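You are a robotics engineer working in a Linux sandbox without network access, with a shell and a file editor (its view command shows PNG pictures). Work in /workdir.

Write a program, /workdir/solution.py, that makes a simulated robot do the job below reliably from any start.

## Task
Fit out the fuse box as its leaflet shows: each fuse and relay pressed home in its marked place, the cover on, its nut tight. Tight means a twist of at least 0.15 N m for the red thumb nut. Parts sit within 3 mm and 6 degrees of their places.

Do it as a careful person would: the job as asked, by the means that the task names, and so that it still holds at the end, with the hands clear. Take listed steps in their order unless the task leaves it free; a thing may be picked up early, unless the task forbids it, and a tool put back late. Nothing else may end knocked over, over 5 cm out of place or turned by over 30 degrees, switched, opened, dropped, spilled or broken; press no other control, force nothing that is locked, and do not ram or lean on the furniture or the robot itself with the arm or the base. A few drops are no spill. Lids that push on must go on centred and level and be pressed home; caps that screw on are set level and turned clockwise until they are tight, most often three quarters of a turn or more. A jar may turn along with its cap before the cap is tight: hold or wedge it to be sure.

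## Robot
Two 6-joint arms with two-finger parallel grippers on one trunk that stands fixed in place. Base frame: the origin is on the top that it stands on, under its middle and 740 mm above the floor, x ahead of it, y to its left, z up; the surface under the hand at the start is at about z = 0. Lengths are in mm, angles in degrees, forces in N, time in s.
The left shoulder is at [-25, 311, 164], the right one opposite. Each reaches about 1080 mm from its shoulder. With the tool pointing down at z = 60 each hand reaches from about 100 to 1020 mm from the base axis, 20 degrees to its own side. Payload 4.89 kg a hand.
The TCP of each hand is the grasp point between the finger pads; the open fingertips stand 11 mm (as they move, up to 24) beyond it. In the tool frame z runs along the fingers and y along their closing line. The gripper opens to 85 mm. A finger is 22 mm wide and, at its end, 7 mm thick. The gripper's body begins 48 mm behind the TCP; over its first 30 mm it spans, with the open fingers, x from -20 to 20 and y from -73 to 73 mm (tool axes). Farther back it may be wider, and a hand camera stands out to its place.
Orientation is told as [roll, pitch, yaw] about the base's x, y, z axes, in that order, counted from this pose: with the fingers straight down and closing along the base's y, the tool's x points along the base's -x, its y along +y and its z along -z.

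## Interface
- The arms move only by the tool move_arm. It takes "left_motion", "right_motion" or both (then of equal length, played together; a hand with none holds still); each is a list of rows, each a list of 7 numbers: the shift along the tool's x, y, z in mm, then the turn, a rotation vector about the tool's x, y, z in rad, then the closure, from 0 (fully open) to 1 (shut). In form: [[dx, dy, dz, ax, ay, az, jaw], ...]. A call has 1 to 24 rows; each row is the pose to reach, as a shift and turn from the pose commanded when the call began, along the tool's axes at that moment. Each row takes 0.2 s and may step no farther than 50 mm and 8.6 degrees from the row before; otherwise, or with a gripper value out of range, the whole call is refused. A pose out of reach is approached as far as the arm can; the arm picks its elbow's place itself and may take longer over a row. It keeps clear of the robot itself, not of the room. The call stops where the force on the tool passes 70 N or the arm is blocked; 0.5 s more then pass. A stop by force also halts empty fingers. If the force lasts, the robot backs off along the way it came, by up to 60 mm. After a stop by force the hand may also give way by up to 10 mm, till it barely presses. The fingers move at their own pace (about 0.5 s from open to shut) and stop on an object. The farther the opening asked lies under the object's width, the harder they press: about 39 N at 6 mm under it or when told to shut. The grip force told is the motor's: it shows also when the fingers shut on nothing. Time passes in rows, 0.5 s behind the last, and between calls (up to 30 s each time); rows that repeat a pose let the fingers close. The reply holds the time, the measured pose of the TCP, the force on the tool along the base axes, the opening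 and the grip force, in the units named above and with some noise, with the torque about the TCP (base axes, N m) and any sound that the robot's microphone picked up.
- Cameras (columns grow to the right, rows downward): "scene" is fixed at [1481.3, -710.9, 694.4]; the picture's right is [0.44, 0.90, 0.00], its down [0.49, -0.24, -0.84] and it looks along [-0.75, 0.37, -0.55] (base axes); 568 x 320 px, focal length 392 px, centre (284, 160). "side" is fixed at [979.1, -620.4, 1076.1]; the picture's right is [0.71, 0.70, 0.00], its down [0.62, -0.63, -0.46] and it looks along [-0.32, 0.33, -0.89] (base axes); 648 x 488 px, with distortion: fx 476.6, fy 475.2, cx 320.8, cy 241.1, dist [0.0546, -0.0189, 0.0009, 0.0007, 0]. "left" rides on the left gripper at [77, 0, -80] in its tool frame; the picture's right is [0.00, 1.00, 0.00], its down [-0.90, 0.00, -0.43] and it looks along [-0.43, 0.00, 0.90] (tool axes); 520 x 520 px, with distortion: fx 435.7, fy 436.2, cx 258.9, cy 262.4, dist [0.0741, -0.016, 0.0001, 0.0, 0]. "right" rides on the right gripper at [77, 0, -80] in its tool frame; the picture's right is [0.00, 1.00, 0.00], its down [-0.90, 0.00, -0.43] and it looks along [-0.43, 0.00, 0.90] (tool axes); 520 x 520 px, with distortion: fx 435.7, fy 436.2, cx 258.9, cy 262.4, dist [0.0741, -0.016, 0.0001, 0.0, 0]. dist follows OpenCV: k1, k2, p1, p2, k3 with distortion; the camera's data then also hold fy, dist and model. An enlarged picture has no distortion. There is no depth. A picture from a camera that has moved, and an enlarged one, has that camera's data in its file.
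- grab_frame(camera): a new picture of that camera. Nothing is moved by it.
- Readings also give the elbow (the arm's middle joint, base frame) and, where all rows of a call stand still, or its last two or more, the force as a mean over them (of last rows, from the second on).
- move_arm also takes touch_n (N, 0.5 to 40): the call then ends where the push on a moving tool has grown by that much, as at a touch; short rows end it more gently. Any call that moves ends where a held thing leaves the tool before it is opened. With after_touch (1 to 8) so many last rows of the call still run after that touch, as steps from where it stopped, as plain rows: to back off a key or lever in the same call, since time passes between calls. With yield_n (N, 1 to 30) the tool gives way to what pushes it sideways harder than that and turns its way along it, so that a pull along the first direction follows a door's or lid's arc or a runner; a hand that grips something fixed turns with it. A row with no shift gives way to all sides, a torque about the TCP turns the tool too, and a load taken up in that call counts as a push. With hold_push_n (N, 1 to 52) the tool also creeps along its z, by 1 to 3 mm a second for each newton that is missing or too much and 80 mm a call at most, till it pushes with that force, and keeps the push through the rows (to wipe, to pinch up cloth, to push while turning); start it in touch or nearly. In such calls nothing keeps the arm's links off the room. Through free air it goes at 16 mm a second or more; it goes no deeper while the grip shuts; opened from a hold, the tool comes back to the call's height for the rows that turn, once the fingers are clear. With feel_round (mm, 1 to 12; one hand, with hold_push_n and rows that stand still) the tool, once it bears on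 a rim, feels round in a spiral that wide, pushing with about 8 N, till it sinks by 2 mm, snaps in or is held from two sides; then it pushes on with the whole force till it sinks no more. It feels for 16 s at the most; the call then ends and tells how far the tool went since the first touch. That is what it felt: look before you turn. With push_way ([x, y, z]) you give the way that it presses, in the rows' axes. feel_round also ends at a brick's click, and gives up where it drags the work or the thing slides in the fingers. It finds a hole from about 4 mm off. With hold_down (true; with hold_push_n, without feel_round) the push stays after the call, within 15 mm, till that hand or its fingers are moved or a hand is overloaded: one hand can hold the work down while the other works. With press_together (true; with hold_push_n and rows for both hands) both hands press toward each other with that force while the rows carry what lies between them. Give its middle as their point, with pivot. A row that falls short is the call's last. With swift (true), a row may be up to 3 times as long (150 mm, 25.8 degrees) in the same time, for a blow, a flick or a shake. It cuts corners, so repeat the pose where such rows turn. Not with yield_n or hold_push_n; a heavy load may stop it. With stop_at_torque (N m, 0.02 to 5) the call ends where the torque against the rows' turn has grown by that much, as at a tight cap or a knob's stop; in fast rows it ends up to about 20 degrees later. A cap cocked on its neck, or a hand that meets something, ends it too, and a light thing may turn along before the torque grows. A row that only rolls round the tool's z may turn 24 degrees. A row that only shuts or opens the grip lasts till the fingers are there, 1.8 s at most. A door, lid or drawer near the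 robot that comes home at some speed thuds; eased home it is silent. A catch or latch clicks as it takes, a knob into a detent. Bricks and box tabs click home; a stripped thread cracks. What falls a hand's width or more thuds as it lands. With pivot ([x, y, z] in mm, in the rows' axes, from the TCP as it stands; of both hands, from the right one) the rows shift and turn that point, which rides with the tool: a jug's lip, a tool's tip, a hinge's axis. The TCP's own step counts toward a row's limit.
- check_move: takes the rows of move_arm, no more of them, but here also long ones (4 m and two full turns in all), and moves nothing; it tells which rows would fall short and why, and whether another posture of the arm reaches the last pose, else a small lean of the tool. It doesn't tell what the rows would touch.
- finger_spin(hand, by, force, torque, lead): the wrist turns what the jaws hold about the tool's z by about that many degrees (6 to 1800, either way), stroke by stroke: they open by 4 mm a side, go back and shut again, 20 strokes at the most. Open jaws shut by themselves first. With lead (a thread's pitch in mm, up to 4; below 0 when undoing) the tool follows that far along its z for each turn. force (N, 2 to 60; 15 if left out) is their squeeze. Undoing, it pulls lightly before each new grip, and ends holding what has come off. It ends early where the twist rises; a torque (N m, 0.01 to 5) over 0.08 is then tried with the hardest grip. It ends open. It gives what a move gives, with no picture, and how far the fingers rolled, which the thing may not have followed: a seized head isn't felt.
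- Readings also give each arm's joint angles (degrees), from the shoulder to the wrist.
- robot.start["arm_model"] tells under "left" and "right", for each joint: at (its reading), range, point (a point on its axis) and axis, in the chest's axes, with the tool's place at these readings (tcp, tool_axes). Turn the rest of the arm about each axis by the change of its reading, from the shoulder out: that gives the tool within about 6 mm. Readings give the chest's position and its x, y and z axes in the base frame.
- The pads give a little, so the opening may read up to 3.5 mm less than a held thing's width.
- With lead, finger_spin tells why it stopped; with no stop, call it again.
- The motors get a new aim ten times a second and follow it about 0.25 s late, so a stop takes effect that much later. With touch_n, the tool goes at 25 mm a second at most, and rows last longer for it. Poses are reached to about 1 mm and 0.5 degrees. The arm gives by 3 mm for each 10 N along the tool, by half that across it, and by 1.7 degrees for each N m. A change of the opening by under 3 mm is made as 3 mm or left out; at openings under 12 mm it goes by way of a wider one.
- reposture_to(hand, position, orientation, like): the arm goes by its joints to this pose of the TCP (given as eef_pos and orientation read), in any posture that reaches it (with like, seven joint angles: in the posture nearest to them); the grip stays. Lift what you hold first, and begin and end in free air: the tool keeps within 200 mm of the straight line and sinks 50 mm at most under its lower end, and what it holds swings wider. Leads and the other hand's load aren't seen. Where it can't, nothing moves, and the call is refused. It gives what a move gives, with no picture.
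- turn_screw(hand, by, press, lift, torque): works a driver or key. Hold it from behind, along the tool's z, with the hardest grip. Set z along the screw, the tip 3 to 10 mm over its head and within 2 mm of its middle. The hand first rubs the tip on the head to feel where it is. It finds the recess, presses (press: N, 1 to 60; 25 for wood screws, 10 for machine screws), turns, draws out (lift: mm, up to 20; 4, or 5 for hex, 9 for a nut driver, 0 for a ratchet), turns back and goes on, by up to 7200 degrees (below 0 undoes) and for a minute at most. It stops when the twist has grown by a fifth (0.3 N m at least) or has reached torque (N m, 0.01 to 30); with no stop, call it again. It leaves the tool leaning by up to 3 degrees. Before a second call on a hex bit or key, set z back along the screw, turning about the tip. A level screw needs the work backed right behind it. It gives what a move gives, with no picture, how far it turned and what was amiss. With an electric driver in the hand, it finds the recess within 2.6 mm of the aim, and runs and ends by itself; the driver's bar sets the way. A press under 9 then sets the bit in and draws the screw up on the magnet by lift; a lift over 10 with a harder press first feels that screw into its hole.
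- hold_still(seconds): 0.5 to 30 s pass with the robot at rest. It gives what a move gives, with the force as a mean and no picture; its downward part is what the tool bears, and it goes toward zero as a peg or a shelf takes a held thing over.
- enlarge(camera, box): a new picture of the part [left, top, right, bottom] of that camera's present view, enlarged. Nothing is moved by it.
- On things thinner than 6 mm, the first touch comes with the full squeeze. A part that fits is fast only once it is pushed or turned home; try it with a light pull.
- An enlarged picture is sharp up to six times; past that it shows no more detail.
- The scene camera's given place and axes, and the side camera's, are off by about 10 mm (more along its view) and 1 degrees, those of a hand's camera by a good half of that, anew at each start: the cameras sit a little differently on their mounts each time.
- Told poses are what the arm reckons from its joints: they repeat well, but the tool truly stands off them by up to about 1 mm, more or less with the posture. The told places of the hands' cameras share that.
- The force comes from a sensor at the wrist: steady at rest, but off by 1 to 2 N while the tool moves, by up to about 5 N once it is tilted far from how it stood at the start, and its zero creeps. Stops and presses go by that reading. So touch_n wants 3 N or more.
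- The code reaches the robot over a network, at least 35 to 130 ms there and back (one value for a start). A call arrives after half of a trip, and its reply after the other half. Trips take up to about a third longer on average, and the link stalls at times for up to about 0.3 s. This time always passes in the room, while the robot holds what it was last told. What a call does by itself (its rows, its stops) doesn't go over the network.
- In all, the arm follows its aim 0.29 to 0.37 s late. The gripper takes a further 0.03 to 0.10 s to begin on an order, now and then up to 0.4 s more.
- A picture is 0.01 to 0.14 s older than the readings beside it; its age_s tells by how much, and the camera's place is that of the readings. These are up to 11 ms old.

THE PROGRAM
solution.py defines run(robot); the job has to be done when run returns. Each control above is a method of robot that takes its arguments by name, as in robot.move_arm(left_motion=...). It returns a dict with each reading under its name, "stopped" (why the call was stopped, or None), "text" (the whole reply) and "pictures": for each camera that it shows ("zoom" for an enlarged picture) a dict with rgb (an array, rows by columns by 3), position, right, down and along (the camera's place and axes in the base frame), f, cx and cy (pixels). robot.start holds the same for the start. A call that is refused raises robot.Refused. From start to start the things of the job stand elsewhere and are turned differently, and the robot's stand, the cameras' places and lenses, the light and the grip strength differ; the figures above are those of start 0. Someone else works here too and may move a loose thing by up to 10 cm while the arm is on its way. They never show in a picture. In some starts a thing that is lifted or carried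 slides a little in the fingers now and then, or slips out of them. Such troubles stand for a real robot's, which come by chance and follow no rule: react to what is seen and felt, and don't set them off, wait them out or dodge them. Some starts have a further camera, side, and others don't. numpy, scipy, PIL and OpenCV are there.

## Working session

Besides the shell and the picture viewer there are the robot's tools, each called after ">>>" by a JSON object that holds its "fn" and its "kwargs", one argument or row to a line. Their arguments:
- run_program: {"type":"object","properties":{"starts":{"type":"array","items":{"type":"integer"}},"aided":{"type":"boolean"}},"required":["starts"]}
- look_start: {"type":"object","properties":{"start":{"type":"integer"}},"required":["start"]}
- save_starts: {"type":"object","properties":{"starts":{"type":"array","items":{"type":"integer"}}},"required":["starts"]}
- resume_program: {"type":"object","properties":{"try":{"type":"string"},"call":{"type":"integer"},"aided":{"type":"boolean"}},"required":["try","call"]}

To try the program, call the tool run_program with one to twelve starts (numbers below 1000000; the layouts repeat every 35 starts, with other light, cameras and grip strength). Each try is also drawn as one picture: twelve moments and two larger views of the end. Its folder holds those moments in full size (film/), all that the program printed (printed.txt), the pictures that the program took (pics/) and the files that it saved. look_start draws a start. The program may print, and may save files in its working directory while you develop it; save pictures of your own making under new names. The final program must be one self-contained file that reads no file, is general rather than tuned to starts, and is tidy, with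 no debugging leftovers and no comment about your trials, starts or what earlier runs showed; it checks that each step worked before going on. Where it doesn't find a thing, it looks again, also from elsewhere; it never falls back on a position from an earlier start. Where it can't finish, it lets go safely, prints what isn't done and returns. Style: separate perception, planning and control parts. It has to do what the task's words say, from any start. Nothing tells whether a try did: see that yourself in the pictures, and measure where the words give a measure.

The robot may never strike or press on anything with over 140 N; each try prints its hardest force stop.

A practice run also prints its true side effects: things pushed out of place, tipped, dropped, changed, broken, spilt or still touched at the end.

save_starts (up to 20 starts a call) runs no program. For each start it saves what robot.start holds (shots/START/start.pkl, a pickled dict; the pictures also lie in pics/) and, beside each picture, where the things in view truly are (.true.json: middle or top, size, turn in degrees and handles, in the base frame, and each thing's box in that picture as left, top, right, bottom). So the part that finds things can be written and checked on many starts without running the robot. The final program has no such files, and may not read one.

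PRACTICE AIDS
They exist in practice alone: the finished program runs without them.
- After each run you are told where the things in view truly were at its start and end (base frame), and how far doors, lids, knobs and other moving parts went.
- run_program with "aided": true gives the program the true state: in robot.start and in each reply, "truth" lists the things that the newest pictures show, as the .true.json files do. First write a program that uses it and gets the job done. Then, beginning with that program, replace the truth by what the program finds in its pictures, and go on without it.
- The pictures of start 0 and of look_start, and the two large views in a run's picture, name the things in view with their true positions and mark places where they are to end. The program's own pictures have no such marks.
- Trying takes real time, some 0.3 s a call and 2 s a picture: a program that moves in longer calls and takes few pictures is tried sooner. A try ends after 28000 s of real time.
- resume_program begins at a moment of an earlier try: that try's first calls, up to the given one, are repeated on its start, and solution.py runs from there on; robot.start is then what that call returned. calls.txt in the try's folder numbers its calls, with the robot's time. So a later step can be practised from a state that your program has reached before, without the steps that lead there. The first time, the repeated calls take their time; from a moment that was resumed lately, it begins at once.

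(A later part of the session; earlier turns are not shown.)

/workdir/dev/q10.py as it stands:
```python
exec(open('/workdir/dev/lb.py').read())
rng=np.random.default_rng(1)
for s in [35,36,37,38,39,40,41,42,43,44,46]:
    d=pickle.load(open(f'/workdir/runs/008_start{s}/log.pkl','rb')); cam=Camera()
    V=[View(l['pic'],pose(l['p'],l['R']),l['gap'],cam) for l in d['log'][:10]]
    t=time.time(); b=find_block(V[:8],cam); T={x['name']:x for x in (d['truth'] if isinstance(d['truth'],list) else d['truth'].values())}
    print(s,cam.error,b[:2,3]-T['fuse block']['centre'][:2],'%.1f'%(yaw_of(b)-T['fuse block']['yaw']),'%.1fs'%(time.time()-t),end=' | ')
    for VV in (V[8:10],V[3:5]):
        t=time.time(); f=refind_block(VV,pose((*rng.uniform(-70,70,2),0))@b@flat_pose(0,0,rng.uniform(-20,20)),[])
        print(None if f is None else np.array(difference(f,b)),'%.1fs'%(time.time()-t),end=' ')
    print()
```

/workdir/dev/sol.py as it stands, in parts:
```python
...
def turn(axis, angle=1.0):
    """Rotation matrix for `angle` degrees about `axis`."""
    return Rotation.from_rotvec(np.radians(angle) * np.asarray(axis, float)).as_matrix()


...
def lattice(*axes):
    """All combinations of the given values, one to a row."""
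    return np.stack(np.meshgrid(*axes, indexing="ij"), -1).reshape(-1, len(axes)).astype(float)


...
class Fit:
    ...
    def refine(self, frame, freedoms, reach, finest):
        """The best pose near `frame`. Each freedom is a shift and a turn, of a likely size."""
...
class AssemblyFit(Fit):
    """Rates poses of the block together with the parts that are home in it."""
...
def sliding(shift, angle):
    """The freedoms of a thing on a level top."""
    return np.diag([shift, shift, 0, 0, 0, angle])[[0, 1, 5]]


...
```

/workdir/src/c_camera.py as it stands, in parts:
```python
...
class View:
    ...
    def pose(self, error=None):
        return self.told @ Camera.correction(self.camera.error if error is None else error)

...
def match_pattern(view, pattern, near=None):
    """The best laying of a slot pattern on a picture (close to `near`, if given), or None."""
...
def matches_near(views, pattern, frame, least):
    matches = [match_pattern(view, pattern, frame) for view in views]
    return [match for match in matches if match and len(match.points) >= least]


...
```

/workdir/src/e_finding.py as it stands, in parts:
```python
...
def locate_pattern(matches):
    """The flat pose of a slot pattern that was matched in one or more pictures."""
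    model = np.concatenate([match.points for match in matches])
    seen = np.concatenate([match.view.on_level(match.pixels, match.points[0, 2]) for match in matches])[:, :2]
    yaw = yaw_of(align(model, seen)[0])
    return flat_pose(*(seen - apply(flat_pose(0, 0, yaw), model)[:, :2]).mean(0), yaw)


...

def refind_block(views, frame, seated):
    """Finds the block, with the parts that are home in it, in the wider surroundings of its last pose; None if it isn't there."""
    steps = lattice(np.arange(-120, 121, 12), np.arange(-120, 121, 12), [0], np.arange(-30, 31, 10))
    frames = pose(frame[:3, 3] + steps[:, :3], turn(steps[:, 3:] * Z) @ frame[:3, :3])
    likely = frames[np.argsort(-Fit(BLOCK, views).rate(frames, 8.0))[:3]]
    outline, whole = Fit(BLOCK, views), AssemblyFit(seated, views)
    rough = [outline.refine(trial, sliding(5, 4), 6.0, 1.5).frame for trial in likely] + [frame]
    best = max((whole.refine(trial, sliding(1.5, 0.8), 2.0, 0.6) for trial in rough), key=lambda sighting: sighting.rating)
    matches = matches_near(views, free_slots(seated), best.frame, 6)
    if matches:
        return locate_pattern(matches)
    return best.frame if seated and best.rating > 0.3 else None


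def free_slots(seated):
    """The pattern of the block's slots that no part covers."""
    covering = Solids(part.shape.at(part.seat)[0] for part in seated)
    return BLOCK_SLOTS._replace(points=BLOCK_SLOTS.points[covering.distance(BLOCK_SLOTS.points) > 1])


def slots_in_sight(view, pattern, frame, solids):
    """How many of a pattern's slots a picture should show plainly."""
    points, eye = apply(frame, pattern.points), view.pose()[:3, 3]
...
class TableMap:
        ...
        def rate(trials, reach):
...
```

View /workdir/start0/pics/000_side.png

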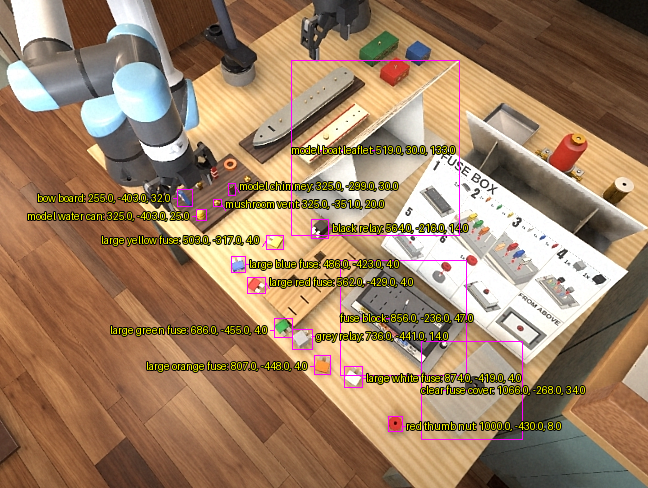

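```bash
cd /workdir && cut -c1-210 runs/017_start0/trace.txt | grep -v picture | tail -150
```

```text
  target [ 623.6 -312.1   44.7] from [-0.3  0.1  4.7]
    #197 move_a {'touch_n': 4.0} [623.0, -311.9, 45.1] [0.2, 1.2, 90.4] F [0.7, -0.8, 1.0] gap 28.9 the force on the tool  
 grasp ('lean 23', array([21.9, -0. , 20.3]), 29.000000000000004) 0.3s
  refit 1.59 moved 0.0/0.2 err [-0.4 -2.7  0.5] yaw -0.6 tilt 88.5/88
    #204 move_a {'touch_n': 4.0} [623.7, -326.9, 44.6] [-0.3, -22.4, 90.1] F [0.9, 0.3, 0.7] gap 36.7  
      TRUTH #205 large blue fuse [624.0, -309.0, 22.0] 91.0 -> [624.0, -309.0, 22.0] 98.0 88 tcp [623.7, -326.9, 44.8] t 379.4
 goal (1, array([  26.5, -100. ,   20.5])) 0.1s
      SLID #208 [-8.2 -0.5 27.6] -> [-6.8  1.2 28.2] at [668.6, -426.0, 88.8] t 387.2
  inhand 0.62 shift [-1.8 -0.  -0.8] turn [-0.  5.  0.] err [-0.9 -1.9 -0.1] yaw -0.0 tilt 4.9/1 0.2s
  target [ 675.5 -435.9   44.4] from [ 0.1 -0.1 14.7]
    #214 move_a {'touch_n': 4.0} [675.2, -435.7, 44.7] [0.5, 60.9, -89.6] F [1.5, 1.8, 1.1] gap 28.9  
      SLID #215 [-6.8  1.2 28.2] -> [-9.3  0.7 27.7] at [675.2, -435.7, 44.6] t 396.9
 grasp ('lean 0', array([ 0. , -0. , 29.9]), 9.199999999999996) 0.8s
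  refit 1.21 moved 1.9/1.0 err [ 1.3 -0.8 -0. ] yaw -0.9 tilt 0.0/0
    #221 move_a {'touch_n': 4.0} [677.2, -416.5, 48.3] [0.0, -0.4, -1.2] F [0.4, -0.1, 0.3] gap 17.3  
 goal (0, array([ 40.5, -24. ,  34. ])) 0.1s
  inhand 0.41 shift [1.9 0.  0.8] turn [ 0.   0.9 -0. ] err [-0.3 -0.1 -1.6] yaw -0.2 tilt 1.1/0 0.2s
  track block True [ 856.  -238.2] 3.78 ([856.0, -236.0], 4.0)
  target [ 897.9 -258.    65.1] from [-0.2 -0.6 16.7]
    #232 move_a {'touch_n': 5.0} [897.4, -257.6, 74.1] [-0.2, -0.9, 93.8] F [0.3, 0.3, 1.3] gap 9.2 the force on the tool  
    #233 move_a {'hold_push_n': 24, 'feel_round': 4} [897.3, -256.6, 63.4] [-0.1, -0.4, 93.8] F [0.8, 0.0, 3.7] gap 9.2 it sank and bears again, or is held from two sides; the commanded pose {'the right tool we
  => True 5s
== white fuse
 grasp ('lean 23', array([21.9,  0. , 20.3]), 29.000000000000004) 0.3s
  refit 1.32 moved 1.6/0.3 err [ 0.6 -2.7  0.5] yaw -0.5 tilt 88.5/88
    #240 move_a {'touch_n': 4.0} [877.4, -436.2, 26.0] [0.0, -22.8, 101.5] F [1.0, 0.6, 1.2] gap 36.7  
      TRUTH #241 large white fuse [874.0, -419.0, 4.0] 102.0 -> [874.0, -418.0, 4.0] 108.0 88 tcp [877.4, -436.3, 26.2] t 441.0
 goal (1, array([  26.5, -100. ,   20.5])) 0.2s
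      SLID #244 [-8.8 -0.2 27.4] -> [-8.2  1.3 29.4] at [706.9, -437.5, 85.4] t 448.8
  inhand 0.35 shift [-1.7 -0.  -0.1] turn [-0.   4.2  0. ] err [-0.9 -3.   2.1] yaw 0.1 tilt 4.5/2 0.2s
  target [ 675.5 -436.1   43.9] from [ 0.5 -0.2 14.5]
    #252 move_a {'touch_n': 4.0} [676.1, -436.5, 43.8] [-0.2, 62.3, -90.0] F [1.5, 1.7, 1.3] gap 28.9  
 grasp ('lean 0', array([ 0. , -0. , 29.9]), 9.199999999999996) 0.7s
  refit 1.02 moved 2.3/0.0 err [ 0.4 -0.3 -0. ] yaw 0.2 tilt 0.0/0
    #259 move_a {'touch_n': 4.0} [677.4, -415.0, 48.3] [0.3, 0.0, 0.1] F [0.4, 0.3, 1.0] gap 17.3  
 goal (0, array([ 67.5, -24. ,  34. ])) 0.1s
  inhand 0.54 shift [2.  0.  0.7] turn [-0.   0.9 -0. ] err [-0.3  0.1 -0.9] yaw 0.0 tilt 1.0/0 0.2s
  track block True [ 856.3 -238.1] 3.70 ([856.0, -236.0], 4.0)
  target [ 925.1 -256.1   65. ] from [-0.1 -0.2 16.7]
    #268 move_a {'touch_n': 5.0} [924.6, -255.9, 73.9] [0.1, -1.1, 93.8] F [1.0, 0.3, 1.4] gap 9.2 the force on the tool  
    #269 move_a {'hold_push_n': 24, 'feel_round': 4} [924.4, -254.7, 63.9] [0.0, -0.6, 93.8] F [0.1, -0.6, 2.9] gap 9.2 it sank and bears again, or is held from two sides; the commanded pose {'the right tool we
  => True 2s
== black relay
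  find 4s missing ['black relay']
  found black relay 0.60 [ 274.2 -158.8   14. ] err [-294.7   59.6    0. ] yaw -115.9 tilt 90.0/90
  find 2s missing []
 grasp ('lean 23', array([17.9,  0. , 17.2]), 27.800000000000008) 0.3s
  refit 0.38 moved 1.9/9.0 err [-292.7   59.3    0. ] yaw -124.9 tilt 90.0/90
  find 1s missing ['black relay']
  find 1s missing ['black relay']
  find 3s missing ['black relay']
  find 3s missing ['black relay']
  found black relay 0.94 [ 564.8 -212.7   14. ] err [ 0.7 -2.2  0. ] yaw -0.5 tilt 90.0/90
  find 2s missing []
 grasp None 0.1s
 slide [-5.5 -2.3  0. ] 0.4s
  refit 1.13 moved 0.8/2.6 err [ 1.4 -1.6  0. ] yaw 2.1 tilt 90.0/90
    #377 move_a {'touch_n': 4.0} [560.9, -211.1, 52.9] [14.9, 14.8, 0.0] F [0.5, 0.4, 2.0] gap 0.0 the force on the tool  
      TRUTH #378 black relay [564.0, -216.0, 14.0] 51.0 -> [559.0, -218.0, 14.0] -116.0 90 tcp [555.8, -213.3, 53.0] t 644.1
    #378 move_a {'hold_push_n': 5} [555.8, -213.3, 53.0] [15.0, 14.7, 0.0] F [1.0, 1.0, 3.6] gap 0.0  
 grasp ('lean 22', array([17.9,  0. ,  8.8]), 27.800000000000008) 0.3s
  refit 1.25 moved 1.1/1.6 err [-0.1 -2.7  0. ] yaw 0.5 tilt 90.0/90
    #384 move_a {'touch_n': 4.0} [559.2, -219.4, 31.2] [0.1, -22.5, 90.4] F [1.0, -0.2, 1.4] gap 34.8  
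 goal (2, array([-25., -85.,  32.])) 0.1s
  inhand 0.23 shift [-0.3 -0.  -0.3] turn [ 0.  -0.6  0. ] err [-0.8  2.4  0.3] yaw 141.5 tilt 89.4/90 0.3s
  target [ 623.9 -410.4   49.1] from [-0.   0.   4.9]
    #394 move_a {'touch_n': 4.0} [623.9, -410.4, 49.5] [-0.1, -21.9, -90.1] F [-0.1, -0.5, 0.9] gap 28.1 the force on the tool  
 grasp ('lean 22', array([17.9,  0. , 17.2]), 27.800000000000008) 0.6s
  refit 1.10 moved 4.1/0.6 err [-0.2 -2.1 -0. ] yaw -89.5 tilt 90.0/90
    #402 move_a {'touch_n': 4.0} [625.0, -422.7, 50.3] [0.1, -22.5, 89.4] F [1.2, 0.1, 1.6] gap 35.6  
      SLID #405 [-4. -1. 21.] -> [14.3 -1.  78. ] at [625.0, -422.6, 109.5] t 694.4
    #405 move_a {} [625.0, -422.6, 109.5] [0.1, -22.5, 89.4] F [1.2, 0.1, 0.5] gap 0.0 the held thing left the tool; the commanded pose is now the measured o 
  !! SETBACK the arm didn't arrive (stopped in row 3 (right hand): the held thing left the tool; the commanded pose is now the measured one)
  found black relay 1.46 [ 626.5 -411.8   32. ] err [ 0.3 -0.3  0. ] yaw -88.5 tilt 90.0/90
  find 1s missing []
 grasp ('lean 22', array([17.9,  0. , 17.2]), 27.800000000000008) 0.6s
  refit 1.16 moved 2.1/0.2 err [ 0.2 -2.5  0. ] yaw -88.6 tilt 90.0/90
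    #413 move_a {'touch_n': 4.0} [626.5, -418.1, 50.1] [0.1, -22.5, 91.2] F [0.6, 0.1, 1.2] gap 34.8  
 goal (1, array([-25., -95.,  29.])) 0.1s
      SLID #417 [-3.5 -0.8 20.4] -> [-2.5  0.7 22.5] at [624.4, -427.9, 89.4] t 716.2
  inhand 0.39 shift [-1.8  0.   0.3] turn [-0.   2.4  0. ] err [-0.6 -1.9 -0.2] yaw 0.1 tilt 2.5/1 0.3s
  target [ 624.  -429.2   48.6] from [0.  0.2 5. ]
    #421 move_a {'touch_n': 4.0} [624.1, -429.4, 48.5] [-0.5, 65.2, -90.3] F [1.7, 1.5, 1.9] gap 28.1 the force on the tool  
 grasp ('lean 0', array([ 0. ,  0. , 31.8]), 27.799999999999997) 0.7s
  refit 0.90 moved 2.1/0.4 err [ 0.4 -0.2 -0.5] yaw 0.5 tilt 0.0/0
    #428 move_a {'touch_n': 4.0} [625.1, -410.3, 60.8] [0.2, -0.1, 0.5] F [0.5, -0.6, 1.2] gap 35.6  
 goal (0, array([-40.,  22.,  34.])) 0.2s
  inhand 0.31 shift [1.4 0.  1.6] turn [-0.  -3.6 -0. ] err [ 0.  -0.4 -1.8] yaw 0.5 tilt 3.9/0 0.3s
  track block True [ 856.2 -237.8] 3.73 ([856.0, -236.0], 4.0)
  target [ 814.7 -216.    67.4] from [-0.2 -0.3 16.8]
    #435 move_a {'touch_n': 5.0} [814.7, -216.2, 76.9] [0.1, 3.2, 93.6] F [1.0, -0.5, 1.3] gap 28.1 the force on the tool  
    #436 move_a {'hold_push_n': 24, 'feel_round': 4} [814.2, -214.7, 65.8] [0.2, 2.0, 93.7] F [1.1, -1.3, 3.0] gap 28.1 it sank and bears again, or is held from two sides; the commanded pose {'the right tool we
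  => True 25s
== grey relay
 grasp ('lean 23', array([17.9, -0. , 17.2]), 27.800000000000008) 0.6s
  refit 1.36 moved 1.8/0.0 err [-0.1 -1.8  0. ] yaw 0.7 tilt 90.0/90
    #443 move_a {'touch_n': 4.0} [734.2, -452.9, 32.3] [0.0, -22.1, 80.7] F [1.5, -0.2, 1.4] gap 35.6  
 goal (1, array([-25., -95.,  29.])) 0.1s
      SLID #447 [-4.  -1.  21.8] -> [-1.7  0.3 25.2] at [642.7, -411.2, 87.1] t 771.3
  inhand 0.83 shift [-0.5 -0.   1.4] turn [ 0.   0.9 -0. ] err [ 2.9 -0.3 -0.2] yaw 0.1 tilt 1.1/1 0.3s
  target [ 643.5 -411.6   48.2] from [-0.3 -0.   5.4]
    #451 move_a {'touch_n': 4.0} [643.2, -411.4, 48.5] [-0.4, 66.8, -0.3] F [0.2, 0.2, 1.6] gap 28.1 the force on the tool  
 grasp ('lean 0', array([ 0. ,  0. , 31.8]), 27.8) 0.6s
  refit 0.94 moved 2.2/0.3 err [ 0.9 -1.5 -0.5] yaw -0.1 tilt 0.0/0
    #458 move_a {'touch_n': 4.0} [622.2, -412.8, 61.1] [-0.1, 0.1, -90.3] F [1.0, -0.2, 0.8] gap 35.6  
      SLID #461 [ 1.7  1.  25.1] -> [ 1.1 -0.  29.5] at [622.1, -412.2, 120.5] t 793.7
 goal (0, array([40., 22., 34.])) 0.2s
  inhand 0.23 shift [ 1.6 -0.   2.2] turn [ 0.   0.6 -0. ] err [-0.4  0.4  2.7] yaw 0.8 tilt 0.7/1 0.3s
  track block True [ 857.5 -236.7] 3.93 ([856.0, -236.0], 4.0)
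 goal (0, array([40., 22., 34.])) 0.2s
  inhand 0.33 shift [0.8 0.  2.7] turn [ 0.   1.7 -0. ] err [ 0.2 -1.3  0.3] yaw 0.7 tilt 1.9/1 0.2s
  track block True [ 858.1 -239. ] 5.68 ([856.0, -236.0], 4.0)
  target [ 895.5 -211.4   71.1] from [ 0.1  0.1 16.5]
    #468 move_a {'touch_n': 5.0} [895.4, -211.4, 82.7] [0.1, -2.2, 95.7] F [1.4, -0.2, 1.5] gap 28.1 the force on the tool  
    #469 move_a {'hold_push_n': 24, 'feel_round': 4} [894.3, -211.4, 71.5] [0.7, -1.8, 94.1] F [1.4, -0.1, 2.9] gap 28.1 it sank and bears again, or is held from two sides; the commanded pose {'the right tool w
  => True 3s
  track block True [ 856.8 -237.3] 3.83 ([856.0, -236.0], 4.0)
== cover
 grasp ('lean 30', array([-2.1,  7.8, 81.4]), 36.0) 0.2s
  refit 1.14 moved 3.1/0.1 err [-3.6 -1.4 -0.5] yaw 0.3 tilt 0.0/0
    #482 move_a {'touch_n': 4.0} [1055.0, -270.5, 81.3] [0.2, -30.0, 7.9] F [1.0, 0.2, 0.5] gap 43.5  
 goal (0, array([ 0.,  0., 15.])) 0.1s
  inhand 0.28 shift [ 1.8 -0.   2.4] turn [-0.  -0.2 -0. ] err [-1.   3.3 -2.3] yaw -0.2 tilt 0.1/0 0.5s
  track block False [ 856.8 -237.3] 3.83 ([856.0, -236.0], 4.0)
  target [ 854.5 -230.7   99.5] from [ 0.2  0.1 85.1]
    #491 move_a {'touch_n': 4.0} [855.2, -229.8, 125.2] [0.3, -29.6, -71.4] F [0.4, -0.6, 1.2] gap 34.8 the force on the tool  
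    #492 move_a {'hold_push_n': 12, 'feel_round': 4} [852.9, -226.7, 96.1] [0.1, -29.7, -71.4] F [-0.1, -0.1, 0.9] gap 34.8 it sank and bears again, or is held from two sides; the commanded pose {'the right too
    #493 move_a {'hold_push_n': 20} [853.0, -226.6, 95.9] [0.2, -30.1, -71.4] F [-4.2, -2.6, 19.1] gap 34.8  
  => True 2s
== thumb nut
 grasp ('lean 23', array([ 0.1, -0.2, 31.3]), 27.4) 4.1s
  !! SETBACK the arm didn't arrive (out of reach)
 grasp ('lean 23', array([ 0.1, -0.2, 31.3]), 27.4) 4.5s
  refit 1.41 moved 1.4/0.0 err [ 0.9  0.2 -0.5] yaw 48.2 tilt 0.0/0
    #502 move_a {'touch_n': 4.0} [1001.4, -430.5, 31.0] [0.2, -22.7, -46.8] F [0.4, -0.8, 0.5] gap 35.1  
 goal (1, array([-25.,   0.,  18.])) 0.3s
  inhand 0.71 shift [-1.   0.   1.2] turn [ 0.   2.2 -0. ] err [ 1.  -1.1  0.1] yaw 48.0 tilt 1.9/1 0.2s
  target [ 622.5 -316.    49.9] from [-0.7 -0.2  4.8]
    #513 move_a {'touch_n': 4.0} [621.8, -316.2, 50.2] [0.3, -24.8, -30.2] F [1.0, -0.9, 0.9] gap 27.3 the force on the tool  
 grasp ('lean 0', array([ 0. ,  0. , 28.8]), 27.4) 0.8s
  refit 1.39 moved 0.5/0.0 err [ 1.2 -0.4 -0.5] yaw 48.2 tilt 0.0/0
    #520 move_a {'touch_n': 4.0} [623.6, -316.5, 46.7] [0.1, 0.0, -14.8] F [0.6, -1.1, 1.0] gap 35.1  
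 goal (0, array([ 0.,  0., 93.])) 0.4s
  inhand 1.33 shift [-0.3 -0.   0.5] turn [-0.  -0.5  0. ] err [ 2.1 -0.3 -0.5] yaw 47.7 tilt 0.5/1 0.2s
  track block False [ 856.8 -237.3] 3.83 ([856.0, -236.0], 4.0)
  target [ 857.  -237.4  122.2] from [ 0.1 -0.1  4.6]
    #530 move_a {'touch_n': 4.0} [857.3, -237.3, 120.3] [0.1, 0.5, -11.3] F [1.9, 0.1, 1.0] gap 28.1 the force on the tool  
      SLID #531 [ 1.6  0.  21.3] -> [ 0.3  0.2 29.9] at [855.6, -236.5, 121.9] t 1001.7
    #531 finger {'by': 1800, 'force': 20, 'torque': 0.22, 'lead': 1.0} [855.6, -236.5, 121.9] [0.4, 0.3, -85.1] F [0.5, -0.6, 1.0] gap 0.0 the grip shut on nothing {'fingers rolled': 985.0}
  => True 12s
```

```bash
cd /workdir && cut -c1-420 runs/019_start0/printed.txt | tail -30; echo; sed -n 492,500p runs/017_start0/calls.txt | cut -c1-300; ls runs/017_start0; cat dev/e11.py
```

```text
start [ 857.6 -237.4  120.1] 169 28.1 [1.9 0.1 1. ] ([855.0, -237.0, 99.0], 166.0, 1) ommanded pose now lies on the row's line, as far along as the tool got None None None
feel [ 857.9 -236.7  115.5] 169 28.1 [ 0.7 -1.2  1.8] ([856.0, -236.0, 94.0], 166.0, 0)  or is held from two sides; the commanded pose is now the measured one None None [0.1, 0.1, 0.0]
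spin90 [ 855.3 -238.7  114. ] 79 41.6 [ 1.2 -0.2  1.1] ([856.0, -236.0, 94.0], 75.0, 0)  None 90.0 None
spin180 [ 855.5 -237.2  114.1] 79 41.6 [ 1.1 -0.2  0.4] ([856.0, -236.0, 94.0], -106.0, 0)  None 180.0 None
spin360 [ 854.7 -237.1  113.3] 79 41.6 [ 0.7 -0.9  0.8] ([856.0, -236.0, 93.0], -106.0, 0)  None 360.0 None
spin720 [ 854.8 -237.5  111.6] 79 41.6 [ 1.  -0.4  0.8] ([855.0, -236.0, 91.0], -109.0, 0)  None 720.0 None
t: 1026.1
left_eef_pos: [387.9, 232.3, 437.9]
left_orientation: [0.0, 0.0, 0.0]
left_wrist_force: [-0.3, 1.0, 0.3]
left_mean force: [-0.12, 1.19, 0.37]
left_moment: [-0.16, -0.04, -0.01]
left_finger_gap: 85.3
left_finger_force: 0.0
left_joint angles: [9.0, -16.9, 0.0, 90.7, 73.8, 90.0, 9.0]
left_elbow: [-63.0, 432.0, 571.0]
right_eef_pos: [854.8, -237.5, 111.6]
right_orientation: [-0.8, 0.7, -101.1]
right_wrist_force: [1.0, -0.4, 0.8]
right_mean force: [1.04, -0.3, 0.67]
right_moment: [0.06, 0.1

492 854.5 s move_arm
493 856.8 s move_arm
494 858.9 s move_arm
495 860.4 s move_arm
496 861.5 s move_arm
497 868.1 s move_arm
498 873.8 s move_arm
499 873.8 s grab_frame
500 875.1 s move_arm
calls.txt
film
film.png
log.pkl
pics
printed.txt
solution.py
trace.txt

def run(robot):
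    arm=Arm(robot); np.set_printoptions(suppress=True,precision=1)
    def show(tag):
        r=robot.grab_frame(camera='right'); t=[t for t in r['truth'] if 'nut' in t['name']]
        print(tag,arm.tool[:3,3],round(yaw_of(arm.tool)),arm.gap,arm.force,t and (t[0]['centre'],t[0]['yaw'],t[0]['tilt']),(arm.reply['stopped'] or '')[-70:],arm.reply.get('heard'),arm.reply.get('fingers rolled'),arm.reply.get('the right tool went since the first touch'))
    arm.opening=0; show('start')
    arm.push_down(6,feel_round=3); show('feel')
    for by in (90,180,360,720):
        arm.call(robot.finger_spin,hand='right',by=by,force=20,torque=.22,lead=1.0); show('spin%d'%by)
    print(arm.reply['text'][:500])
```

```bash
cd /workdir && grep -l "finger_spin" runs/*/solution.py; grep -h -i -E "twist|tight|rolled" runs/01[0-4]*/printed.txt | cut -c1-400 | tail; grep -h -i -E "twist|tight" runs/*/calls.txt | head -3; cat dev/e8.py | tail -15
```

```text
runs/011_start0/solution.py
runs/013_start0/solution.py
runs/014_start0/solution.py
runs/015_start0/solution.py
runs/016_start0/solution.py
runs/016_start1/solution.py
runs/017_start0/solution.py
runs/017_start1/solution.py
runs/018_start0/solution.py
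runs/018_start43/solution.py
runs/019_start0/solution.py
spin [855.9, -236.1, 115.5] [-0.9, 0.1, -150.1] F [-0.1, -0.5, -0.2] [0.07, -0.06, -0.02] gap 41.3 0.1  {'fingers rolled': 1050.0, 'strokes': 7}
fingers rolled: 1050.0
spin [855.0, -236.5, 114.1] [-0.5, 0.0, -150.7] F [0.5, -0.1, -0.3] [0.0, 0.05, -0.02] gap 41.3 0.1  {'fingers rolled': 900.0, 'strokes': 6}
fingers rolled: 900.0
spin [854.7, -236.9, 113.1] [0.2, 0.3, -91.4] F [0.8, -0.2, -0.2] [0.0, 0.09, -0.01] gap 41.3 0.1 the twist at the wrist rose to the torque asked for {'fingers rolled': 305.0, 'strokes': 4}
fingers rolled: 305.0
stopped: the twist at the wrist rose to the torque asked for
    # nut
    N=pose([1000,-430,0]); R=ori([0,-30,-7]); G=pose(np.array([1000,-430,1])+11*R[:,0]-22.7*R[:,2]-np.array([4,0,0]),R)
    a.go(up(G,120),45); a.go(up(G,8)); a.go(up(G,-5),step=2,touch_n=4); a.show('table'); a.go(up(a.cmd,2)); a.grip(0); a.show('grip'); H=inv(N)@a.T
    a.go(up(a.cmd,70),step=20); a.pic('held',box=[130,230,400,500]); S=pose([646,-395,18]); T=S@H
    a.go(up(T,50)); a.go(up(T,6)); a.go(up(T,-5),step=2,touch_n=4); a.show('down'); a.grip(45); a.go(up(a.cmd,50))
    G=pose([646,-395,18+4+22.7],ori([0,0,0])); a.go(up(G,50)); a.pic('staged'); a.go(G,step=5,touch_n=4); a.grip(0); a.show('grip'); H=inv(S)@a.T
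    a.go(up(a.cmd,100)); a.pic('held',box=[130,230,400,500])
    T=pose([-.8,.5,0])@pose(BLOCK[:3,3]+[0,0,93])@H; print(T[:3,3])
    a.go(up(T,25)); a.go(up(T,4)); a.pic('over',box=[130,230,400,500]); a.go(up(T,-12),step=1.5,touch_n=4); a.show('touch'); a.zoom('scene',[856,-236,90],180)
    for k in range(4):
        a.st=robot.finger_spin(hand='right',by=1800,force=20,torque=0.25,lead=1.0); a.show('spin'); print(a.st['text'][-500:]); a.cmd=a.T
        a.zoom('scene',[856,-236,90],180)
        if a.st['stopped']: break
    a.gap=50; a.go(up(a.cmd,50)); a.pic('end')
    a.save()
```

```bash
cd /workdir && python3 - <<'P'
import re
s=open('src/e_finding.py').read()
a=s.index('def refind_block'); b=s.index('def free_slots')
s=s[:a]+'''def refind_block(views, frame, seated):
    """Finds the block, with the parts that are home in it, in the wider surroundings of its last pose; None if it isn't there."""
    def matches(trial):
        return matches_near(views, pattern, trial, 3)

    def slot_count(trial):
        return sum(len(match.points) for match in matches(trial))

    pattern, whole = free_slots(seated), AssemblyFit(seated, views)
    trials = [frame] + [match.frame for match in (match_pattern(view, pattern) for view in views) if match]
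    if len(pattern.points) < 12:
        steps = lattice(np.arange(-120, 121, 12), np.arange(-120, 121, 12), [0], np.arange(-30, 31, 10))
        frames = pose(frame[:3, 3] + steps[:, :3], turn(steps[:, 3:] * Z) @ frame[:3, :3])
        trials += [whole.refine(trial, sliding(5, 4), 6.0, 1.5).frame for trial in frames[np.argsort(-whole.rate(frames, 7.0))[:3]]]
    best = max((whole.refine(trial, sliding(1.5, 0.8), 2.0, 0.6) for trial in trials),
               key=lambda sighting: sighting.rating + 0.02 * slot_count(sighting.frame))
    if slot_count(best.frame) >= 10:
        return locate_pattern(matches(best.frame))
    return best.frame if seated and best.rating > 0.3 else None


'''+s[b:]
open('src/e_finding.py','w').write(s)
P
python3 dev/q10.py 2>&1 | tail -12
```

```text
35 [-3.58 -4.14 -6.56  0.18  0.    0.12] [ 0.03 -2.13] -0.3 1.2s | [0.33 0.05] 0.9s [0.45 0.04] 0.6s 
36 [ 1.6   0.32 -9.6   0.17  0.09  0.17] [-0.24  0.88] 0.4 1.1s | [0.22 0.02] 0.8s [0.14 0.01] 0.6s 
37 [  5.13   2.03 -12.08   0.17   0.05  -0.33] [-0.56  1.  ] 0.3 1.1s | [0.17 0.02] 0.8s [0.08 0.03] 0.6s 
38 [0.97 1.76 5.97 0.11 0.42 0.49] [ 2.14 -0.95] -0.1 1.1s | [0.29 0.01] 0.7s [0.14 0.01] 0.6s 
39 [ 1.36 -1.6   3.49  0.61  0.27 -0.58] [0.58 0.63] -0.0 1.1s | [0.17 0.01] 0.8s [0.17 0.01] 0.6s 
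40 [ 2.13  1.84  0.73 -0.11  0.34  0.25] [-0.25  0.97] -0.2 1.0s | [0.11 0.03] 0.8s [0.09 0.03] 0.6s 
41 [  2.05  10.27 -11.52   0.04  -0.09  -0.46] [ 1.21 -1.3 ] -0.0 1.1s | [0.13 0.02] 0.8s [0.08 0.  ] 0.6s 
42 [ 2.01  7.13 -0.91  0.17  0.36  0.57] [-0.22 -0.9 ] -0.0 1.1s | [0.08 0.05] 0.8s [0.26 0.03] 0.6s 
43 [ 2.86 -2.09 -5.57  0.71  0.06 -0.27] [-0.59  1.83] 0.4 1.1s | [0.07 0.02] 0.8s [0.08 0.09] 0.6s 
44 [ 3.22  1.32  6.63  0.17  1.04 -0.33] [2.1  0.04] 0.4 1.1s | [0.14 0.03] 0.8s [0.36 0.01] 0.6s 
46 [ 3.42  3.02 -5.98 -0.28 -0.5   0.31] [0.69 0.12] 0.1 1.1s | [0.12 0.01] 0.8s [0.13 0.02] 0.6s 
```

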